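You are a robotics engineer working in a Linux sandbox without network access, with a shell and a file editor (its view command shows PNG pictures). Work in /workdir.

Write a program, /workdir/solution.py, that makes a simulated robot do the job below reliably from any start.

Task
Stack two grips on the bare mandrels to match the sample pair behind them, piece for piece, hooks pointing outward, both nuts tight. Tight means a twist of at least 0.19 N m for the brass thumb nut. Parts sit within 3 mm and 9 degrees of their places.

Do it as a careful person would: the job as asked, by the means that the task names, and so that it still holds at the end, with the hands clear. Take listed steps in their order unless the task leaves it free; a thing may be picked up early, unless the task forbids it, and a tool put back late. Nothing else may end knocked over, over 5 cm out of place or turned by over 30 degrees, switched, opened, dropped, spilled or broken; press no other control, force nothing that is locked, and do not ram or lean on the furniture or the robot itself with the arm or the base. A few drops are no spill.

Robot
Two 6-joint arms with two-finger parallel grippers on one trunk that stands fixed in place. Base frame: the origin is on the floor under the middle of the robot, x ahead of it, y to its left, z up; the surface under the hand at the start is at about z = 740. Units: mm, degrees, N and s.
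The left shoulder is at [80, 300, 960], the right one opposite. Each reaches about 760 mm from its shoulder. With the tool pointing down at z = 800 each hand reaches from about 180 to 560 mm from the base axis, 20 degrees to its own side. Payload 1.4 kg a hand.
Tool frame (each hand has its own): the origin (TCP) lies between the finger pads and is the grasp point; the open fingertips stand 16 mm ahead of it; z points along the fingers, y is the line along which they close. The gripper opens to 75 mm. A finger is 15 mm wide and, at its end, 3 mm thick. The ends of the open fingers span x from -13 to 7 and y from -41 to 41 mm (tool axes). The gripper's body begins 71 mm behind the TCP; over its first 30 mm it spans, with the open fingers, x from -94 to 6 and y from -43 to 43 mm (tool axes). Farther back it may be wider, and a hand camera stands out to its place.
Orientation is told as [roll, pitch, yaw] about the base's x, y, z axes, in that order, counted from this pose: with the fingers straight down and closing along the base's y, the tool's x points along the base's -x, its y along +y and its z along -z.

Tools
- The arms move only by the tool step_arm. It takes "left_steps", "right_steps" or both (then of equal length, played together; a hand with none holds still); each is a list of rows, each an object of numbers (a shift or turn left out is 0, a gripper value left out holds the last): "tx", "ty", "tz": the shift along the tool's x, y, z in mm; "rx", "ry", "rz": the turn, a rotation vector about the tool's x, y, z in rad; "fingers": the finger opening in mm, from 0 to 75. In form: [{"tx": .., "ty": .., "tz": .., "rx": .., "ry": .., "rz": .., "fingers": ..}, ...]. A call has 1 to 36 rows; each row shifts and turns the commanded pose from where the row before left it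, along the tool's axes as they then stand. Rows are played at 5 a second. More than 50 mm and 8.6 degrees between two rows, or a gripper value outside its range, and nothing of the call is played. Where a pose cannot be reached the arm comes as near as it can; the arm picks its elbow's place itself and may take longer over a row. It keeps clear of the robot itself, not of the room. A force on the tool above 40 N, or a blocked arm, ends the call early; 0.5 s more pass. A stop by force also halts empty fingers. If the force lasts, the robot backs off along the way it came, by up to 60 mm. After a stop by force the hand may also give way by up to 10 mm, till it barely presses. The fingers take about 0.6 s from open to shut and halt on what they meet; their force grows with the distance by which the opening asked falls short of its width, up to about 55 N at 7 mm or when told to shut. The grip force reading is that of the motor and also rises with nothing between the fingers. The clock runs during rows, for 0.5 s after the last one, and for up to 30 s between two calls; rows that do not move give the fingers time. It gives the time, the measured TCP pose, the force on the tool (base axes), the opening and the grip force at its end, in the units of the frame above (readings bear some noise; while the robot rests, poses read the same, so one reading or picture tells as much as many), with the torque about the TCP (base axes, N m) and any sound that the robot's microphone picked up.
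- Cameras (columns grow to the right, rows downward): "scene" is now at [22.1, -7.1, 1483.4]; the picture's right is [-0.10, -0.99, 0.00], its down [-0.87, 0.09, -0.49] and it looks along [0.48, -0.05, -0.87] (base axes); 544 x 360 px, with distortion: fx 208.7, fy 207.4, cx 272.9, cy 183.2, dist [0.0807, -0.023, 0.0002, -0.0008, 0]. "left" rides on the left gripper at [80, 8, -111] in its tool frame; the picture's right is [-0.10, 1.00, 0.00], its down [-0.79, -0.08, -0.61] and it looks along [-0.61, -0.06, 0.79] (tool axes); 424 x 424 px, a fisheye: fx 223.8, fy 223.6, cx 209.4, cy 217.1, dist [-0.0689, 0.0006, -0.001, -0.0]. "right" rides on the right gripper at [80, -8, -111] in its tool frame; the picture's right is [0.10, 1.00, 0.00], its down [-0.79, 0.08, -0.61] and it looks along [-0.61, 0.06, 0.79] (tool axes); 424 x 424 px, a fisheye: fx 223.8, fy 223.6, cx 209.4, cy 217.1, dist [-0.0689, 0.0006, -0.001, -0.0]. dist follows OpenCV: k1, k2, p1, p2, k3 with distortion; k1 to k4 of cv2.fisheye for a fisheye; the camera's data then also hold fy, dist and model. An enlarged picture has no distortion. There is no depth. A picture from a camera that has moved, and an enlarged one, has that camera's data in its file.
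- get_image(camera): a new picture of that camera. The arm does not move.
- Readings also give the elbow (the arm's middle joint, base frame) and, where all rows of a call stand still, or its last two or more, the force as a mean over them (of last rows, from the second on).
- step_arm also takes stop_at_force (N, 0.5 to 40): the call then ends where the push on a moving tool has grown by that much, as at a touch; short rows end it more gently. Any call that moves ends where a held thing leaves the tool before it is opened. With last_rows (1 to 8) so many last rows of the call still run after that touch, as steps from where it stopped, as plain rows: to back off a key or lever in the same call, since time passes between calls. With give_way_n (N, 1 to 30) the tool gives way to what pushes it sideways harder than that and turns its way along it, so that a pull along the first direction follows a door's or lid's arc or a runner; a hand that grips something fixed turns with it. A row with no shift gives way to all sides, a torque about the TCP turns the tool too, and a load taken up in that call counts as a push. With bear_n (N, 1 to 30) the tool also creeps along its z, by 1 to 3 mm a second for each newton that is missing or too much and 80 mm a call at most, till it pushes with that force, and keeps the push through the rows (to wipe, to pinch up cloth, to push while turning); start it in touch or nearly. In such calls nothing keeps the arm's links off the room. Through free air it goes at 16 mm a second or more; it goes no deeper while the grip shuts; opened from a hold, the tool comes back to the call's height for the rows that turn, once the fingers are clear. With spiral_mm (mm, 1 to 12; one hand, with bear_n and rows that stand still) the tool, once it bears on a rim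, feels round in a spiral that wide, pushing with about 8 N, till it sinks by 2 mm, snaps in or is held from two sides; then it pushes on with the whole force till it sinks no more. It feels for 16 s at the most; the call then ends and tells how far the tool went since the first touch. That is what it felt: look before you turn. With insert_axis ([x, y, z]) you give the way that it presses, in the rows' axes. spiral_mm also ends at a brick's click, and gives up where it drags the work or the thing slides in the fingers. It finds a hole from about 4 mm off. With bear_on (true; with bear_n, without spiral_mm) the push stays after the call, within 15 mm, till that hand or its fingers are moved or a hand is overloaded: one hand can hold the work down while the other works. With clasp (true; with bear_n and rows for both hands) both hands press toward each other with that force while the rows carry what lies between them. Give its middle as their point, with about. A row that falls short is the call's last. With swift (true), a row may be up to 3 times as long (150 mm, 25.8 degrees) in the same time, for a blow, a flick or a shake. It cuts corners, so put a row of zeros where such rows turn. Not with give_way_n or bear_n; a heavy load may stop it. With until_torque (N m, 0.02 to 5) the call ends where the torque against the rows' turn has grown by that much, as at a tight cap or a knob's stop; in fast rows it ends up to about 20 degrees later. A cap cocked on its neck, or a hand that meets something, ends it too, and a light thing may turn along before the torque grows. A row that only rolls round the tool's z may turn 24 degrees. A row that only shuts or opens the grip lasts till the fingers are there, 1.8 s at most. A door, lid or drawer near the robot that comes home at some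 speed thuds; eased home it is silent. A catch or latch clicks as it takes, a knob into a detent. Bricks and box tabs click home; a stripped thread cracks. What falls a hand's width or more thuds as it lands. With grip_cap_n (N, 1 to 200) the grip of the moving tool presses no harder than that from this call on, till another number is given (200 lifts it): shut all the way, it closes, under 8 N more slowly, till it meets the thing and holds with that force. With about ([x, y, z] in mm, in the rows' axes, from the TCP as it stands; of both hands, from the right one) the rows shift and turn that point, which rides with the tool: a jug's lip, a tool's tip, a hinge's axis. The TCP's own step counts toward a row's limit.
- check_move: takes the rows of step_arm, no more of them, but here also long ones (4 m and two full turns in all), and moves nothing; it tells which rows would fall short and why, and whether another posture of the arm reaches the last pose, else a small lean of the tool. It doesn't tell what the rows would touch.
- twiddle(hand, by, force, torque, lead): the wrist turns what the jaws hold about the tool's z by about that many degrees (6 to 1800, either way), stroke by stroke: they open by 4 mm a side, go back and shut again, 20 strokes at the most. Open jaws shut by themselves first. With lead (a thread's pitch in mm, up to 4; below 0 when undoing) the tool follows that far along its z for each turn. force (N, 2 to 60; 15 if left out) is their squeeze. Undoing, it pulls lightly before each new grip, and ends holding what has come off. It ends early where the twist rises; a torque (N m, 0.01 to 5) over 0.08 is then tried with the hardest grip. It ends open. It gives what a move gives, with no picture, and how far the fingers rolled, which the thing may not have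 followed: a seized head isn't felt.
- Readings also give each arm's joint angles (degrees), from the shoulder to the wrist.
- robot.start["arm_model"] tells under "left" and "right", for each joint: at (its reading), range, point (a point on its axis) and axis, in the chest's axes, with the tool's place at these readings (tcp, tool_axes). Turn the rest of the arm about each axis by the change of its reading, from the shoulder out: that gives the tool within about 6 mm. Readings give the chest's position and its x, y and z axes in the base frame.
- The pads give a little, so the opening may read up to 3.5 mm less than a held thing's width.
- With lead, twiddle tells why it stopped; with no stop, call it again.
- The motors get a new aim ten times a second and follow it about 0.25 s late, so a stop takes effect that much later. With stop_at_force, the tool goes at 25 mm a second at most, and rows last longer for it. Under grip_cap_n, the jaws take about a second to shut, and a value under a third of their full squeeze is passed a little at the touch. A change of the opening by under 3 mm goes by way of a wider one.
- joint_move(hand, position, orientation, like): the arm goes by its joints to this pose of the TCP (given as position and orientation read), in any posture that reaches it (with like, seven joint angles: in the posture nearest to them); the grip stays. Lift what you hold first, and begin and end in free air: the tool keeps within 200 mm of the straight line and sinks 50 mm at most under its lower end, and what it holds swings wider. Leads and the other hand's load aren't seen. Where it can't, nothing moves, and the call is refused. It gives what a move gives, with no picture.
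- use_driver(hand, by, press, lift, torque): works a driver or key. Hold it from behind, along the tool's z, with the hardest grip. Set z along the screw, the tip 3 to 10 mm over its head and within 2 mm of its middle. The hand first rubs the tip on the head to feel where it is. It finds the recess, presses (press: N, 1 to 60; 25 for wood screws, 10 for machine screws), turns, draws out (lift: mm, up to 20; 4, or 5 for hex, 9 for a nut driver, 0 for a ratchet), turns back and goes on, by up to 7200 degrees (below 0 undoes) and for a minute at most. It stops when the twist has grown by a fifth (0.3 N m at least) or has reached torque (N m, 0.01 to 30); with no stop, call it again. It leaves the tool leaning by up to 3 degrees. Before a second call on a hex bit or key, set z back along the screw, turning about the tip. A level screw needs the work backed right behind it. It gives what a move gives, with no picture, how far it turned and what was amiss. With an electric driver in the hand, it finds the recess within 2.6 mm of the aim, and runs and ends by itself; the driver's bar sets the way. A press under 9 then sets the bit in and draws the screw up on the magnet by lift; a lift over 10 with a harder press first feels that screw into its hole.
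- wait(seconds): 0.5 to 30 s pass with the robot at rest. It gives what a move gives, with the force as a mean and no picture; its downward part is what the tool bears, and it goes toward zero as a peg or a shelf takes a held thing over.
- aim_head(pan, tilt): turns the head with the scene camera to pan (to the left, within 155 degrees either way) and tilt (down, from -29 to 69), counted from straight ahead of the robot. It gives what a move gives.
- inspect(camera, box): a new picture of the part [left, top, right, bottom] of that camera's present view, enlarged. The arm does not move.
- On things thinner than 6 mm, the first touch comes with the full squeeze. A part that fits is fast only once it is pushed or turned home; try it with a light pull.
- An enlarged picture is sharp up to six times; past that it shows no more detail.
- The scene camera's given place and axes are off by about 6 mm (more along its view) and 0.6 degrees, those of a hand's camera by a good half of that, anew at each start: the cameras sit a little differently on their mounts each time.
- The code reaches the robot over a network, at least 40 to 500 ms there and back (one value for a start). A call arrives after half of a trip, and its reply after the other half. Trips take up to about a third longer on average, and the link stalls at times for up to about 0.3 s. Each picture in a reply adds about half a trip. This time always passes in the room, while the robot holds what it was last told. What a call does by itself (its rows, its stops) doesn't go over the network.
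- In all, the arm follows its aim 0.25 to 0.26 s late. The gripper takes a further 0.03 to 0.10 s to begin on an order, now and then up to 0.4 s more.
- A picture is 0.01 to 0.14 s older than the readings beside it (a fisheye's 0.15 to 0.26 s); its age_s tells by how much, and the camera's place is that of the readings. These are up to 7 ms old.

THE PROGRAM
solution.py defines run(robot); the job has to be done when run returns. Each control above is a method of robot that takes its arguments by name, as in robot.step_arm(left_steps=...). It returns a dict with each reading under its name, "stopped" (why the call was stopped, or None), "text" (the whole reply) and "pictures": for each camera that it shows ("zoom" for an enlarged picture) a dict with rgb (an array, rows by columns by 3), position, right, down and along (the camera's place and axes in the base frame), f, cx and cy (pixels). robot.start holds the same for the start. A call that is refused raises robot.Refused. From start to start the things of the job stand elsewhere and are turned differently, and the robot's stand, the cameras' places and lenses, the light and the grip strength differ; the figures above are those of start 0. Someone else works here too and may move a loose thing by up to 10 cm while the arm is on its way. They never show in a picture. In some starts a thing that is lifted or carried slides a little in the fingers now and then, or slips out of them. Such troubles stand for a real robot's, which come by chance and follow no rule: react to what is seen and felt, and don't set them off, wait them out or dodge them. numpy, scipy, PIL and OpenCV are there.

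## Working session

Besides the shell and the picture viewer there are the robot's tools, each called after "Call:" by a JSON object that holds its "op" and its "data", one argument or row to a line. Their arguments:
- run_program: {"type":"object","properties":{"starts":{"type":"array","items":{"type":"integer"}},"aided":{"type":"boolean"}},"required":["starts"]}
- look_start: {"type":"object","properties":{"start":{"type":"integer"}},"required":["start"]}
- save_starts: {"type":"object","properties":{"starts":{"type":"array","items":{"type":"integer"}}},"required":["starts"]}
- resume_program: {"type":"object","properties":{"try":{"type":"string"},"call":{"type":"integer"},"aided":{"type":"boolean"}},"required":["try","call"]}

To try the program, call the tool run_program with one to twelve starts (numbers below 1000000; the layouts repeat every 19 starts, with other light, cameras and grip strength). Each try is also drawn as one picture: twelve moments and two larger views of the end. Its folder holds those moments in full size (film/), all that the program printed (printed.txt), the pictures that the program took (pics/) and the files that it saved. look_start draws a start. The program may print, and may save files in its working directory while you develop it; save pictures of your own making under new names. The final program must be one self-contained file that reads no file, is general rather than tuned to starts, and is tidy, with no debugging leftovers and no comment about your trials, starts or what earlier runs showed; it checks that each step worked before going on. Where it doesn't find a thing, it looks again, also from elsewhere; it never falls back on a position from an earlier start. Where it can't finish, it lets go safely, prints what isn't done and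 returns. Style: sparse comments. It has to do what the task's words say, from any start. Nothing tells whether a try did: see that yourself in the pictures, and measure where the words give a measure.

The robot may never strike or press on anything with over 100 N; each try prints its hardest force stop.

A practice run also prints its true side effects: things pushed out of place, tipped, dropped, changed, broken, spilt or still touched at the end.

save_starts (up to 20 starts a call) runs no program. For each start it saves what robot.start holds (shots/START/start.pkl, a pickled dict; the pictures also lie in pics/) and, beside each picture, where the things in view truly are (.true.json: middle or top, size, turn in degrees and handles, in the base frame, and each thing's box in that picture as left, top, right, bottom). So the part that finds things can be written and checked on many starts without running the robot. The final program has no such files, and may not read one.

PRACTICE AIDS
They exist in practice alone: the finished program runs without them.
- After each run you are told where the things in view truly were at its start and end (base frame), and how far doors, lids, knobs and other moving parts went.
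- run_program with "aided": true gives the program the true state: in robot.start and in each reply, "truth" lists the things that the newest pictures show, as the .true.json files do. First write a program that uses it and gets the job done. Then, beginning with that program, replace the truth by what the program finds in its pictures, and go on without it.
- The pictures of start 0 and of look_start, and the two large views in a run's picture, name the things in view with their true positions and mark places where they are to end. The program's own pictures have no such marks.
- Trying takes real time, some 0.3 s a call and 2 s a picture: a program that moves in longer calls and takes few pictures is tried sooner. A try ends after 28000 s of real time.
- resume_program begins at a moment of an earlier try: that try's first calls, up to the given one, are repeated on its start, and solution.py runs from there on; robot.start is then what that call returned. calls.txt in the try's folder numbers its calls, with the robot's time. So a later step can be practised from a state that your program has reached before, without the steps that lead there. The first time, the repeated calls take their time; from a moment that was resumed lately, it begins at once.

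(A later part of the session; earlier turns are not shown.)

View /workdir/v/m.png

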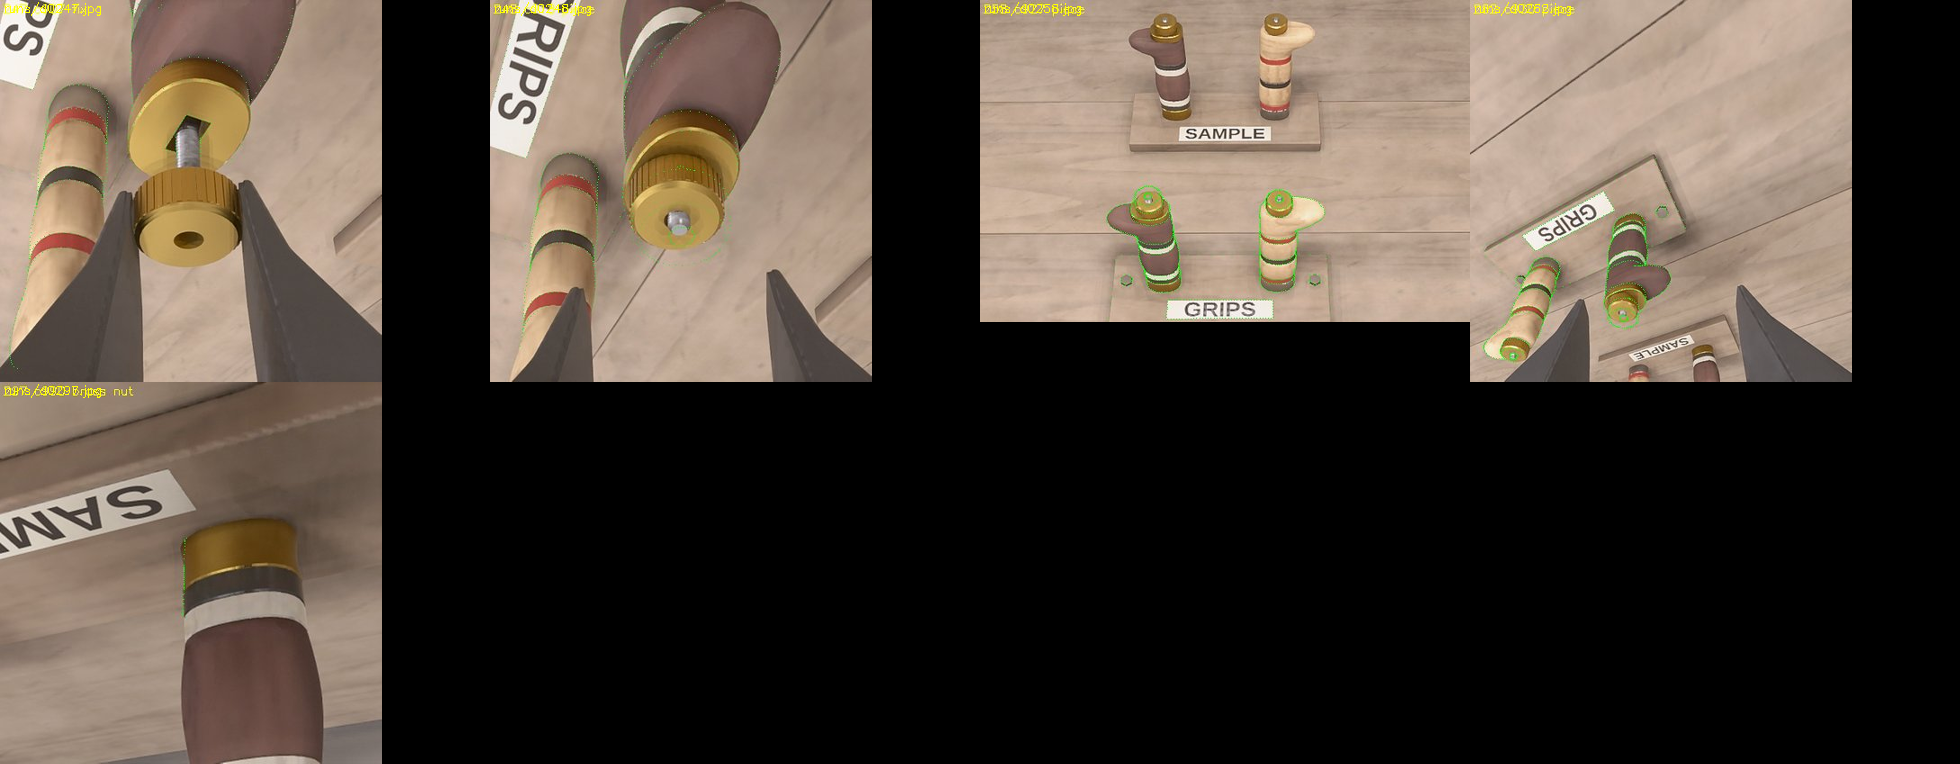

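```bash
cd /workdir && wc -l src/*.py && cat mk.sh && cat src/i_bench.py
```

```text
   152 src/a_geom.py
    57 src/b_cam.py
   156 src/c_shape.py
   210 src/d_fit.py
    69 src/e_scene.py
   219 src/e_things.py
   223 src/f_arm.py
   142 src/g_room.py
   340 src/h_plan.py
   180 src/i_bench.py
   329 src/j_hand.py
   169 src/k_job.py
    33 src/x_base.py
    25 src/x_cal.py
    15 src/x_chk.py
    37 src/x_close.py
   114 src/x_dev.py
    58 src/x_drop.py
    58 src/x_exp.py
    34 src/x_four.py
    23 src/x_fric.py
     7 src/x_go.py
    23 src/x_grip.py
     9 src/x_hand.py
    95 src/x_lib.py
    26 src/x_log.py
    21 src/x_nut.py
   117 src/x_one.py
    11 src/x_run.py
    13 src/x_slip.py
    23 src/x_survey.py
    18 src/x_t2.py
    39 src/x_three.py
    13 src/x_tq.py
    43 src/x_two.py
    13 src/x_wrist.py
  3114 total
#!/bin/bash
cd /workdir; cat src/[a-w]_*.py $(for f in "$@"; do echo src/x_$f.py; done) > solution.py; python3 -m py_compile solution.py && wc -l solution.py
python3 smoke.py


# ------------------------------------------------------------------- the job

TOUCH, GRIP = 6.0, 25.0
NUT_WIDTH, NUT_OPENING = 23.5, 42.0
TIGHT = 0.38        # N m as read: the twist asked for, the joints' friction and a margin


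class Trouble(Exception):
    pass


def park_pose(side):
    return round_about(side, 100 * SIDES[side], 320, 980, 10)


class Bench:
    """What is known of the things on the bench, and the looking that tells it."""

    def __init__(self, robot):
        self.robot = robot
        self.plate = self.sample = self.scene = None
        self.stacks, self.samples, self.things, self.let_downs = [], [], [], []

    def fixed(self, without=None, finished=False):
        """The fixture and the sample with all that is or will be on them, but for one mandrel."""
        items = [(body, self.plate @ T) for body, T in fixture_members()[1:]] + [(PLATE, self.sample)]
        items += [piece for stack in self.stacks + self.samples for piece in stack.pieces(finished)]
        return [(body, T) for body, T in items if not without or np.linalg.norm((T - without.foot)[:2, 3]) > 5]

    def loose(self, without=None):
        return [(t.body, t.T) for t in self.things if t is not without]

    def room(self, thing=None, stack=None, finished=False):
        return Room(self.fixed(stack, finished) + self.loose(thing))

    def wanted(self):
        return [kind for stack in self.stacks for kind in stack.wanted]

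    def missing(self):
        return collections.Counter(self.wanted()) - collections.Counter(t.kind for t in self.things)

    def lacks(self, stack):
        return any(kind in self.missing() for kind in stack.wanted[:1])

    def close_up(self, point, focal):
        lens = self.scene.lens
        half = np.array([lens.w, lens.h]) / 2 * lens.fx / focal
        middle = np.clip(self.scene.pixels(np.array(point, float)), half, [lens.w, lens.h] - half)
        box = np.r_[middle - half, middle + half].astype(int).tolist()
        return View(picture(self.robot, "scene", box))

    def find_plates(self, pan, tilt):
        self.robot.aim_head(pan=pan, tilt=tilt)
        self.scene = View(picture(self.robot, "scene"))
        rough = find_labels(self.scene)
        if rough is None:
            return False
        plate = fit_plate(self.close_up(apply(rough[0], [-10, 0, 60]), 1300), fixture_members(), rough[:1])
        if plate is None:
            return False
        view = self.close_up(apply(rough[1], [-10, 0, 65]), 1400)
        sample = fit_plate(view, fixture_members()[:2], [rough[1], plate @ at(x=(inv(plate) @ rough[1])[0, 3])])
        if sample is None:
            return False
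        readings = {side: read_stack(view, sample @ at(y=s * MANDREL_Y)) for side, s in SIDES.items()}
        self.plate, self.sample = plate, sample
        self.samples = [Stack(sample, side, kinds, len(kinds)) for side, (kinds, _) in readings.items()]
        self.stacks = [Stack(plate, side, kinds) for side, (kinds, _) in readings.items()]
        return all(cost < 7 for _, cost in readings.values())

    def doubted(self, sightings, least):
        """The sightings on the bench that keep the least merit when marked down where a part was sought in vain."""
        for guess in itertools.chain(*sightings):
            sought = [t.kind for t in self.let_downs if t.near(guess, 20)]
            guess.merit -= 10 * len(sought) + 6 * (guess.kind in sought)
        ranked = (sorted(guesses, key=lambda t: -t.merit) for guesses in sightings)
        return [g for g in ranked if g[0].merit > least and abs(g[0].middle[1] - self.plate[1, 3]) < BENCH_HALF]

    def survey(self, fallen):
        """Find the loose parts anew with the head's camera, but for those that are hidden; give back its views."""
        fixed, known = self.fixed(), self.things
        scene = self.scene.behind(fixed, 4)
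        hidden = [t for t in known if scene.visible(apply(inv(scene.C) @ t.T, t.body.points)).mean() < 0.8]
        views = [self.close_up([x, self.plate[1, 3] + y, TABLE_Z + 10], 900) for x in (375, 650) for y in (-390, 0, 390)]
        sightings = self.doubted([g for view in views for g in find_things(view, fixed, KINDS, fallen)], 20)
        self.things = sort_out(sightings + [[Thing(t.kind, t.T, 100)] for t in hidden], self.wanted())
        for k, thing in enumerate(self.things):
            thing.sure = not fallen
            same = (t for t in known if t.kind == thing.kind and t.upright == thing.upright and t.near(thing, 10))
            self.things[k] = next(same, thing)
        return views

    def look_for_missing(self, views):
        """Go through the views till all parts are plainly seen; failing that, try the mandrels, then weak signs."""
        found, gains = [], collections.Counter()
        for view in views if self.missing() else ():
            found += self.doubted(find_things(view, self.fixed() + self.loose(), list(self.missing()), True, True), 8)
            if self.take_up(found, 24):
                return
            gains.update({s: self.next_piece_gain(view, s) for s in self.stacks if self.lacks(s)})
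        for stack, gain in gains.most_common():
            stack.count += int(gain > 10 and self.lacks(stack))
        self.take_up(found, 8)

    def take_up(self, sightings, least):
        for guess in sorted(itertools.chain(*sightings), key=lambda t: -t.merit):
            if guess.merit > least and guess.kind in self.missing() and not any(guess.near(t, 12) for t in self.things):
                self.things.append(guess)
        return not self.missing()

    def with_pieces(self, *more):
        """The fixture and what is on its mandrels as one body."""
        pieces = [piece for stack in self.stacks for piece in stack.pieces()] + list(more)
        return Group(fixture_members() + [(body, inv(self.plate) @ T) for body, T in pieces])

    def sight_fixture(self, arm, close=None, held=()):
        """Correct an arm's idea of its own pose from a look at the fixture."""
        body = self.with_pieces()
        views = [v.behind(self.loose() + list(held), 2) for v in (arm.wide(), close) if v]

        def fit_from(T, sigma, widths):
            rough = refine(views[:1], body, T, sigma, widths)
            return refine(views, body, rough.T, (4, 4, 4, 1, 1, 1), (4, 3, 2, 1.5, 1, 1))

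        fit = fit_from(self.plate, (4, 4, 4, 1, 1, 1), (4, 3, 2, 1.5, 1))
        if fit.score < 0.46 or arm.slack.spread(arm.read, inv(arm.T) @ self.plate)[:3].max() > 4:
            for T in search(views[0], body, [self.plate @ at(yaw=a) for a in (-6, -3, 0, 3, 6)], 36, 2, 4):
                fit = max(fit, fit_from(T, (15, 15, 15, 4, 4, 4), (6, 5, 4, 3, 2, 1)), key=lambda f: f.merit)
        if fit.score > 0.3:
            arm.learn(fit, self.plate, (0.1, 0.1, 0.1, 0.03, 0.03, 0.03))
        return fit.score > 0.3

    def sight_thing(self, arm, thing, reach):
        """Bring a thing's pose, and the arm's idea of its own, up to date from the hand's camera."""
        spread, first_look = arm.slack.spread(arm.read, inv(arm.T) @ at(*thing.middle)), reach > 8
        view = arm.zoom(thing.middle, 32 + reach).behind(self.fixed() + self.loose(thing))
        turns = [thing.T[2, :3] * a for a in (-12, -6, 6, 12) if thing.kind != NUT or not thing.upright]
        tilt = 1 if thing.upright else 6
        fit = locate(view, thing.body, thing.T, (8, 8, 3, tilt, tilt, 10 if turns else 0.1), reach, turns)[0]
        if first_look and (fit.score < 0.4 or not thing.sure or not thing.upright):
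            fit = self.any_rest(view, thing, fit)
            tint = face_tint(view, thing.shape, fit.T)
            if fit.score < 0.33 and misfit(tint, TINTS[thing.tint], view.shade) > 9:
                return False
        if fit.score < 0.29:
            return False
        before, thing.sure = thing.T, True
        if alike(fit.T, thing.lay(fit.T, self.fixed()).T, 4 + 3 * spread[2], 4):
            miss = np.linalg.norm((fit.T - before)[:2, 3])
            loose = 4 if first_look and tilt == 1 and miss < 2.5 * math.hypot(4, spread[:2].max()) else 100
            known = shifted(thing.T, (before - thing.T)[:3, 3] * [1, 1, 0] * (loose == 4))
            level = (0.2, 0.1, 0.1) if thing.upright else (1, 100, 100)
            thing.lay(arm.learn(fit, known, (loose, loose, *level, 100)), self.fixed())
        return True

    def any_rest(self, view, thing, fit):
        """The given fit, or a clearly better one of the thing standing or lying anyhow."""
        small = view.shrunk(min(1.4 / view.scale(thing.middle), 1))
        for fallen in (False, True):
            rough = fits_near(small, small.pixels(thing.middle), thing.shape, self.fixed(), fallen)
            for start in sorted(rough, key=lambda f: -f.merit)[:3]:
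                other = refine([view], thing.body, start.T, (8, 8, 3, 6, 6, 10) if fallen else (8, 8, 3, 1, 1, 10))
                if other.merit > max(fit.merit, 0) * (1.2 if fallen and tilt_of(fit.T) < 9 else 1.05):
                    fit = other
        return fit

    def next_piece_gain(self, view, stack):
        """How much better a view is explained with a stack's next piece on its mandrel than without."""
        views, sigma = [view.behind(self.loose())], (2.5, 2.5, 2.5, 0.3, 0.3, 0.3)
        groups = self.with_pieces(stack.piece(stack.count)), self.with_pieces()
        starts = [self.plate] + [refine(views, group, self.plate, sigma, (6, 4, 3)).T for group in groups]
        on, off = (max(refine(views, group, T, sigma, (3, 2, 1.3, 1), self.plate).merit for T in starts)
                   for group in groups)
        return on - off

    def looks_right(self, stack):
        view = self.close_up(apply(self.plate, [-10, 0, 65]), 1400)
        return read_stack(view, self.plate @ at(y=SIDES[stack.side] * MANDREL_Y))[0] == stack.kinds
```

```bash
cd /workdir && cat src/k_job.py src/x_run.py
```

```text
class Job:
    def __init__(self, robot):
        self.bench = Bench(robot)
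        self.hands = {side: Hand(robot, side, self.bench) for side in SIDES}
        self.arms = [hand.arm for hand in self.hands.values()]

    def use(self, arm=None):
        """Park the hands, but for that of the given arm."""
        for hand in self.hands.values():
            if hand.arm is not arm:
                hand.park()
        return self.hands[arm.side] if arm else None

    def nearest(self, p):
        return self.use(self.hands["left" if p[1] > 0 else "right"].arm)

    def prepare(self):
        for hand in self.hands.values():
            hand.arm.find_fingers()
            hand.arm.jump(park_pose(hand.side))
            hand.parked = True
        if not any(self.bench.find_plates(*head) for head in ((0, 58), (20, 52), (-20, 52), (0, 45))):
            raise Trouble("the fixture and the sample were not found")
        views = self.bench.survey(False)
        for arm in self.arms:
            self.use(arm).get_bearings()
        self.bench.look_for_missing(itertools.chain(views, self.look_outs(self.bench.plate[:3, 3])))

    def look_outs(self, around):
        """Views of the bench from the hands, the first of them near a given point."""
        points = [apply(self.bench.plate, [x, y, 0]) for x in (-140, 30, 170) for y in range(-400, 401, 160)]
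        for p in sorted(points, key=lambda p: np.linalg.norm(p - around)):
            hand = self.nearest(p)
            hand.arm.opening, side = OPEN, hand.side
            if hand.go_near(pose(tool_axes(azimuth(side, p), 10), p - 50 * outward(side, p) + 220 * UP)):
                yield hand.arm.zoom(p, 170)

    def takers(self, thing):
        """The grasps that bring a thing, once it stands, straight to the stack that needs its kind soonest."""
        stacks = [s for s in self.bench.stacks if thing.kind in s.wanted]
        stack = min(stacks, key=lambda s: s.wanted.index(thing.kind), default=None)
        return direct_grasps(self.bench.room(thing, stack), self.arms, stack, thing) if stack else []

    def restaging(self, thing, takers):
        """The cheapest grasp for moving a thing to a better spot, and its cost."""
        bench, ways = self.bench, [(NO_WAY, None)]
        room, later = bench.room(thing), bench.room(thing, finished=True)
        for arm in self.arms:
            for cost, grasp in cheapest(any_grasps([arm], thing), lambda g: g.weigh(room)):
                ways.append((cost + 4 + put_down(later, bench.plate, arm, thing, grasp.H, takers)[0], grasp))
        return min(ways, key=lambda w: w[0])

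    def restage(self, thing):
        takers = self.takers(thing)
        cost, grasp = self.restaging(thing, takers)
        if cost < NO_WAY and self.use(grasp.arm).pick(grasp):
            self.use(grasp.arm).put(takers)
        return cost < NO_WAY

    def options(self, stack, thing):
        """The best way to start bringing a thing to a stack: its cost, the grasp, and who is to take over."""
        room = self.bench.room(thing)
        direct = direct_grasps(self.bench.room(thing, stack), self.arms, stack, thing)
        cost, grasp = (cheapest(direct if thing.upright else [], lambda g: g.weigh(room)) or [(NO_WAY, None)])[0]
        if cost > 5 + min((g.cost for g in direct), default=0):
            return min((cost, grasp, None), (*self.restaging(thing, direct), direct), key=lambda w: w[0])
        return cost, grasp, None

    def grasp_cost(self, thing, room, limit=NO_WAY):
        return (cheapest(any_grasps(self.arms, thing), lambda g: g.weigh(room), limit=limit) or [(NO_WAY,)])[0][0]

    def clear_early(self):
        """Move a thing that is on the fixture or that the growing stacks would put out of reach, if there is one."""
        bench = self.bench
        now, later = Room(bench.fixed()), Room(bench.fixed(finished=True))
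        for thing in bench.things:
            if lies_over(PLATE, [(PLATE, bench.plate)], thing.middle) and (self.restage(thing) or self.make_way(thing)):
                return True
            if thing.checked is not thing.T and np.linalg.norm((thing.T - bench.plate)[:2, 3]) < 260:
                cost = self.grasp_cost(thing, later, 16)
                if cost > 8 and cost > self.grasp_cost(thing, now, 16) + 5 and self.restage(thing):
                    return True
            thing.checked = thing.T
        return False

    def make_way(self, thing):
        """Move what hinders grasping a thing, or else draw the thing away; tell whether that was done."""
        bench = self.bench
        for other in sorted(bench.things, key=lambda t: np.linalg.norm(t.middle - thing.middle))[1:5]:
            room = Room(bench.fixed() + [(t.body, t.T) for t in bench.things if t not in (thing, other)])
            if self.grasp_cost(thing, room, 25) < NO_WAY and self.restage(other):
                return True
        way = drag_way(bench.room(thing), self.arms, thing)
        if way:
            self.use(way[0]).drag(thing, *way[1:])
        return way is not None

    def get_at(self, things):
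        """Do something about things none of which can be grasped."""
        if not any(self.make_way(thing) for thing in things):
            unsure = [thing for thing in things if not thing.sure]
            if not unsure:
                raise Trouble("there is no way to get the next piece")
            self.nearest(unsure[0].middle).look_at(unsure[0])

    def step(self):
        bench = self.bench
        for stack in bench.stacks:
            if not stack.wanted and not stack.tight:
                stroke = nut_stroke(bench.room(None, stack), self.arms, stack)
                if stroke is None:
                    raise Trouble(f"the {stack.side} nut cannot be turned")
                return self.use(stroke[0]).screw(stack, *stroke[1:])
        if self.clear_early():
            return None
        pairs = [(stack, thing) for stack in bench.stacks for thing in bench.things if stack.wanted[:1] == [thing.kind]]
        if not pairs:
            raise Trouble("the next piece is not to be seen")
        cost, grasp, takers, stack = min(((*self.options(*pair), pair[0]) for pair in pairs), key=lambda c: c[0])
        if cost == NO_WAY:
            return self.get_at([thing for _, thing in pairs])
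        hand = self.use(grasp.arm)
        if hand.pick(grasp) and (takers or not hand.thread(stack)):
            hand.put(takers or self.takers(hand.thing))
        return None

    def withdraw(self):
        """Empty the hands and take them out of the way."""
        for hand in self.hands.values():
            if not hand.parked:
                hand.arm.play([hand.arm.aim] * 2)
                if hand.holds():
                    hand.put(self.takers(hand.thing))
                else:
                    hand.let_go()
        self.use()

    def recover(self):
        around = next((hand.arm.T for hand in self.hands.values() if not hand.parked), self.bench.plate)[:3, 3]
        self.withdraw()
        self.bench.look_for_missing(itertools.chain(self.bench.survey(True), self.look_outs(around)))

    def attempt(self, action):
        """Tell whether an action went through without trouble."""
        try:
            action()
        except (Trouble, self.bench.robot.Refused) as trouble:
            print(f"Trouble: {trouble}.")
            return False
        return True

    def work(self):
        troubles, fine = 0, True
        for _ in range(200):
            if troubles == 30 or all(stack.tight for stack in self.bench.stacks):
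                break
            fine = self.attempt(self.step if fine else self.recover)
            troubles += not fine

    def report(self):
        for stack in self.bench.stacks:
            if stack.wanted:
                print(f"Not done: the {stack.side} grip lacks {', '.join(map(' '.join, stack.wanted))}.")
            elif not stack.tight:
                print(f"Not done: the {stack.side} nut is not tight.")
            elif not self.bench.looks_right(stack):
                print(f"The {stack.side} grip is stacked and tight, but could not be seen to match the sample.")


def run(robot):
    job = Job(robot)
    if not any(job.attempt(job.prepare) for _ in range(2)):
        print("Not done: nothing is stacked.")
        return
    job.work()
    if not any(job.attempt(job.withdraw) for _ in range(4)):
        print("Not done: the hands are not clear.")
    job.report()
```

```bash
cd /workdir && cat src/j_hand.py
```

```text
def fit_held(view, thing, T, H, width):
    """The fit of a thing that was held at H by the hand at T and may have slid or turned since, if one is good."""
    spin = 0.1 if thing.kind == NUT else 4
    fit = refine([view], thing.body, T @ H, (2, 2, 2, 1.5, 1.5, spin))
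    for reach, turn, keep, gain in ((10, 24, 3, 1.25), (28, 60, 10, 2.2)):
        turns = [a * H[1, :3] for a in range(-turn, turn + 1, 12) if a]
        turns += [a * UP for a in (-turn / 2, -turn / 4, turn / 4, turn / 2) if thing.kind != NUT]
        sigma = (reach / 2,) * 3 + (turn / 2, turn / 2, 3 * spin)
        for slid in locate(view, thing.body, T @ H, sigma, reach, turns, keep):
            if slid.merit > gain * max(fit.merit, 0) + 1 and pinched(thing, inv(T) @ slid.T, width):
                fit = slid
        if fit.score > 0.39:
            break
    return fit if fit.score > 0.26 and pinched(thing, inv(T) @ fit.T, width) else None


class Hand:
    """An arm at work on the bench, and what it holds."""

    def __init__(self, robot, side, bench):
        self.arm, self.side, self.bench = Arm(robot, side), side, bench
        self.thing = self.H = None
        self.way_out, self.parked = [], False
        self.tips_found = {side: [] for side in SIDES}

    def balls(self):
        balls = hand_balls(self.side, round(self.arm.width if self.thing else self.arm.opening))
        return np.vstack([balls, load_balls(self.thing, self.H)]) if self.thing else balls

    def sure(self, stop):
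        if stop:
            raise Trouble(f"the {self.side} arm stopped: {stop}")

    def leave(self):
        """Back out of a tight place the way that was noted on going in."""
        path = [self.arm.T]
        for T, step in zip(self.way_out[::-1], (7, 14)):
            if T[2, 3] > path[0][2, 3] - 5:
                path += between(path[-1], T, step)
        self.sure(self.arm.follow(path[1:]))
        self.way_out = []

    def travel(self, T):
        arm = self.arm
        self.leave()
        if self.parked or arm.lag > 12 or not arm.aim_known:
            arm.jump(arm.T)
        poses = route(self.bench.room(), self.side, arm.T, T, self.balls(), self.thing is not None)
        if poses is None:
            raise Trouble(f"no free way for the {self.side} arm")
        self.parked = False
        self.sure(arm.follow(paced(poses, arm.T, 34 if self.thing else 45)))
        self.sure("it fell short" if arm.lag > 16 else None)

    def park(self):
        if not self.parked:
            self.travel(park_pose(self.side))
            self.parked = True

    def go_near(self, T):
        """Go to T, or as little nearer to or farther from the shoulder as is easy; tell whether that could be done."""
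        for way in sorted(range(-100, 400, 20), key=abs):
            X = shifted(T, -way * outward(self.side, T[:3, 3]))
            if self.arm.margin(X) >= 15:
                self.travel(X)
                return True
        return False

    def get_bearings(self):
        """Look at the fixture from a few sides, to learn how the arm's readings err."""
        plate, seen = self.bench.plate[:3, 3], 0
        for aside, back, z, lean in ((0, 170, 985, 10), (-55, 110, 960, 20), (55, 110, 960, 20)):
            heading = azimuth(self.side, plate) + aside
            if self.go_near(pose(tool_axes(heading, lean), plate * [1, 1, 0] + rot("z", heading) @ [-back, 0, z])):
                seen += self.bench.sight_fixture(self.arm)
        return seen > 0

    def holds(self):
        return self.thing is not None and self.arm.width > 6

    def sight_held(self):
        """See how the held thing sits in the fingers; give back the picture, or None if that is not plain."""
        arm, body = self.arm, self.thing.body
        if not self.holds():
            raise Trouble(f"the {self.thing.name} is not between the fingers")
        middle = apply(arm.T @ self.H, body.points.mean(0) * [1, 1, 0.3])
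        view = arm.zoom(middle, 48 if self.thing.shape == "pommel" else 42)
        fit = fit_held(view, self.thing, arm.T, self.H, arm.width)
        if fit is None:
            return None
        self.H = inv(arm.T) @ fit.T
        return view

    def find(self, thing, reach):
        if not self.bench.sight_thing(self.arm, thing, reach):
            self.bench.things.remove(thing)
            self.bench.let_downs.append(thing)
            raise Trouble(f"the {thing.name} is not where it was")

    def look_at(self, thing):
        p = thing.middle
        self.arm.opening = OPEN
        self.go_near(pose(tool_axes(azimuth(self.side, p), 30), p - 60 * outward(self.side, p) + 70 * UP))
        self.find(thing, 24)

    def still_suits(self, grasp, reach):
        """Look at a grasp's thing; tell whether it lies much as it did when the grasp was chosen."""
        before, upright = grasp.pose(), grasp.thing.upright
        self.find(grasp.thing, reach)
        return grasp.thing.upright == upright and alike(before, grasp.pose(), 24, 25)

    def pick(self, grasp):
        """Lift a thing; give back False if it lies so that the grasp has to be chosen anew."""
        arm, bench, thing = self.arm, self.bench, grasp.thing
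        grasp.weigh(bench.room(thing))
        arm.opening, planned = grasp.opening, grasp.pose()
        arm.failures.append(planned)
        self.travel(shifted(planned, grasp.way[1]))
        if not self.still_suits(grasp, 20) or grasp.weigh(bench.room(thing)) == NO_WAY:
            return False
        near, far = grasp.way
        self.sure(None if alike(planned, grasp.pose(), 4, 10) else arm.correct(shifted(grasp.pose(), far)))
        self.way_out = [shifted(grasp.pose(), far)]
        self.sure(arm.correct(shifted(grasp.pose(), near), 12))
        if not self.still_suits(grasp, 6):
            return False
        G = grasp.pose()
        self.sure(arm.settle(shifted(G, near), (2, 2, 4), 2, grasp.H))
        self.way_out = [shifted(G, far), shifted(G, 1.6 * near)]
        self.sure(arm.correct(G, 4) or arm.settle(G, (1.8, 1.8, 1.5), 3, grasp.H))
        if not alike(arm.T @ grasp.H, thing.T, 4.5, 8):
            raise Trouble(f"something is in the hand's way at the {thing.name}")
        self.sure(arm.set_fingers(0, grip_cap_n=TOUCH) or arm.set_fingers(0, grip_cap_n=GRIP))
        self.thing, self.H = thing, inv(arm.T) @ thing.T
        self.H[1, 3] += span(thing, self.H) / 2 - apply(self.H, thing.body.points)[:, 1].max()
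        bench.things.remove(thing)
        if not self.holds():
            bench.let_downs.append(thing)
        self.leave()
        if self.sight_held():
            arm.failures.pop()
        return True

    def let_go(self):
        thing, self.thing = self.thing, None
        self.arm.set_fingers(min(self.arm.width + 18, OPEN), 2)
        return thing

    def put(self, takers=()):
        """Set the held thing down on a free spot, if possible where one of the `takers` gets it."""
        arm, bench, thing = self.arm, self.bench, self.thing
        for _ in range(3):
            _, spot = put_down(bench.room(finished=True), bench.plate, arm, thing, self.H, takers)
            if spot is None:
                raise Trouble(f"no room to put the {thing.name} down")
            before, (near, far) = self.H, spot.way
            self.travel(shifted(spot.T @ inv(footing(self.side, thing, self.H)[1]), far))
            seen = self.sight_held()
            if alike(before, self.H, 9, 9):
                break
        doubt, foot, rest = footing(self.side, thing, self.H)
        G = spot.T @ inv(foot)
        self.way_out = [shifted(G, far), shifted(G, near)]
        self.sure(arm.correct(shifted(G, near), 12))
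        arm.correct(shifted(G, -3 * UP), 3)
        if not self.holds():
            raise Trouble(f"the {thing.name} is not between the fingers")
        place = arm.T @ foot
        thing.lay(at(*place[:2, 3], TABLE_Z, yaw_of(place)) @ rest, bench.fixed())
        thing.sure = seen is not None and doubt < 2
        bench.things.append(self.let_go())
        self.leave()

    def drag(self, thing, first, last, back):
        """Draw a thing along the bench with the shut fingers' tips on its top."""
        arm, before = self.arm, thing.T
        arm.opening = 0.0
        self.travel(shifted(first, back))
        self.find(thing, 20)
        first, last = (shifted(T, (thing.T - before)[:3, 3]) for T in (first, last))
        self.way_out = [shifted(first, back)]
        self.sure(arm.correct(shifted(first, 8 * UP)) or arm.settle(shifted(first, 8 * UP), (2, 2, 4), 2))
        self.sure(arm.play(between(arm.aim, shifted(arm.aim, -18 * UP), 3)))
        self.way_out = [shifted(last, back), shifted(last, 16 * UP)]
        self.sure(arm.play(between(arm.aim, shifted(arm.aim, (last - first)[:3, 3]), 5)))
        thing.T, thing.sure = shifted(thing.T, (last - first)[:3, 3]), False
        self.leave()

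    def off_tip(self, stack):
        """Where the held thing's underside is, from the mandrel's tip."""
        return (inv(stack.foot) @ self.arm.T @ self.H)[:3, 3] - TIP_Z * UP

    def over(self, stack, yaw, height, aside=(0, 0)):
        return stack.foot @ at(*aside, TIP_Z + height, yaw) @ inv(self.H)

    def sight_over(self, stack, yaw):
        """Look at the held thing and the fixture; tell whether the thing still sits well."""
        before, view = self.H, self.sight_held()
        if view and not self.bench.sight_fixture(self.arm, view, [(self.thing.body, self.arm.T @ self.H)]):
            raise Trouble("the fixture is not seen from the hand")
        slid = np.abs(offset(before, self.H))
        return view is not None and slid.max() < 9 and self.arm.margin(self.over(stack, yaw, 4)) > 1

    def catch_tip(self, stack, yaw):
        """Get the held thing's hole onto the mandrel's tip, trying anew beside each miss."""
        arm, nut = self.arm, self.thing.kind == NUT
        guess = TipGuess(self.tips_found[stack.side], (1.2, 1.2) if nut else (3.5, 1.4))
        for _ in range(10):
            aside = guess.best()
            self.sure(arm.correct(self.over(stack, yaw, 10, aside)))
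            if not self.sight_over(stack, yaw):
                break
            T = self.over(stack, yaw, 4, aside)
            self.sure(arm.correct(T, 3) or arm.settle(T, (0.6 if nut else 1.5, 0.6, 3), 5, self.H))
            self.sure(arm.correct(self.over(stack, yaw, -12, aside), 3))
            if self.off_tip(stack)[2] < -5.5:
                return True
            guess.missed(self.off_tip(stack)[:2])
        return False

    def sink(self, stack, depth, enough, wiggles=(), step=4.0):
        """Aim the threaded thing at a depth, wiggling it where it is held up; tell whether it got deep enough."""
        arm = self.arm
        down = shifted(arm.aim, (arm.read[2, 3] - arm.aim[2, 3] - self.off_tip(stack)[2] - depth) * UP)
        self.sure(arm.play(between(arm.aim, down, step)))
        for x, yaw in wiggles:
            if self.off_tip(stack)[2] < -enough:
                break
            axis = pose(stack.foot[:3, :3], (arm.T @ self.H)[:3, 3])
            self.sure(arm.play(between(arm.aim, axis @ at(x, 0, 0, yaw) @ inv(axis) @ down, 1.5, 2)))
        return self.off_tip(stack)[2] < -enough

    def lower_onto(self, stack, yaw, depth):
        if not (self.sight_over(stack, yaw) and self.catch_tip(stack, yaw)):
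            return False
        if self.thing.kind == NUT:
            return self.sink(stack, 22, 6)
        enough = min(depth - 4, 31)
        if not self.sink(stack, enough + 11, enough, [(0, 4), (0, -4), (5, 7), (-5, -7), (-9, 0), (9, 0)]):
            return False
        if enough == 31:
            self.tips_found[stack.side].append(self.off_tip(stack)[:2])
        return depth < 45 or self.sink(stack, depth + 2, enough, step=7.0)

    def thread(self, stack):
        """Thread the held thing onto the stack; tell whether that could be done from this grasp."""
        arm, bench = self.arm, self.bench
        cost, yaw, depth = threading(bench.room(None, stack), arm, stack, self.thing, self.H)
        if cost == NO_WAY:
            return False
        stack.nut_gap = 6.0
        hover = self.over(stack, yaw, HOVER)
        self.travel(hover)
        self.way_out = [hover, hover]
        try:
            if not self.lower_onto(stack, yaw, depth):
                return False
        except Trouble:
            arm.play([arm.aim] * 2)
            if self.holds():
                raise
        thing = self.let_go()
        self.leave()
        body, T = stack.piece(stack.count)
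        if bench.next_piece_gain(arm.zoom(apply(T, body.points.mean(0)), 45), stack) < 0:
            raise Trouble(f"the {thing.name} is not on its mandrel")
        stack.count += 1
        return True

    def turn_nut(self, stack, lean, first, last, step, **options):
        path = [nut_grip(stack, h, lean) for h in np.linspace(first, last, math.ceil(abs(last - first) / step) + 1)]
        return self.arm.follow(path[1:], **options)

    def take_nut(self, stack, lean, heading, grip):
        """Shut the fingers on the nut, anew higher if they meet the piece under it, or lower if they miss it."""
        arm = self.arm
        for _ in range(3):
            G = nut_grip(stack, heading, lean)
            self.sure(arm.settle(G, (1.5, 1.5, 2), 4, inv(G) @ stack.piece(-1)[1]))
            self.sure(arm.set_fingers(0, grip_cap_n=grip))
            if abs(arm.width - NUT_WIDTH) < 3:
                return
            stack.nut_gap += math.copysign(2.5, arm.width - NUT_WIDTH)
            self.sure(arm.set_fingers(NUT_OPENING))
        raise Trouble("the nut is not between the fingers")

    def turn_back(self, stack, lean, first):
        heading = heading_of(self.arm.T)
        stack.nut_gap = max(stack.nut_gap - (first - heading) / 360, 0)
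        self.sure(self.arm.set_fingers(NUT_OPENING) or self.turn_nut(stack, lean, heading, first, 8))

    def stroke(self, stack, lean, first, last):
        """Turn the nut on from the first heading to the last; tell whether it seems to resist."""
        self.take_nut(stack, lean, first, 40)
        stop = self.turn_nut(stack, lean, first, last, 7, until_torque=0.35)
        resists = "torque" in (stop or "") or self.arm.torque[2] > 0.28
        self.turn_back(stack, lean, first)
        return resists

    def twist(self, stack, lean, first, last):
        """Turn the nut with the hardest grip; give back the mean twist that this takes."""
        self.take_nut(stack, lean, first, 200)
        headings, twists = np.linspace(first, max(last, first - 60), 11), []
        for a, b in zip(headings, headings[1:]):
            self.turn_nut(stack, lean, a, b, 7)
            twists.append(self.arm.torque[2])
        self.turn_back(stack, lean, first)
        return np.mean(twists[3:])

    def screw(self, stack, lean, first, last):
        """Run the nut down stroke by stroke, till it has three times in a row withstood the hardest grip."""
        arm, middle, proofs = self.arm, (first + last) / 2, 0
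        arm.opening = NUT_OPENING
        self.travel(off_nut(stack, middle, lean))
        self.bench.sight_fixture(arm)
        self.way_out = [off_nut(stack, middle, lean)]
        self.sure(arm.correct(nut_grip(stack, middle, lean)) or self.turn_nut(stack, lean, middle, first, 8))
        for _ in range(int(4000 / (first - last))):
            if proofs or self.stroke(stack, lean, first, last):
                proofs = proofs + 1 if self.twist(stack, lean, first, last) > TIGHT else 0
            if proofs == 3:
                stack.tight = True
                break
        self.sure(self.turn_nut(stack, lean, first, middle, 8))
        self.leave()
        if not stack.tight:
            raise Trouble(f"the {stack.side} nut does not get tight")
```

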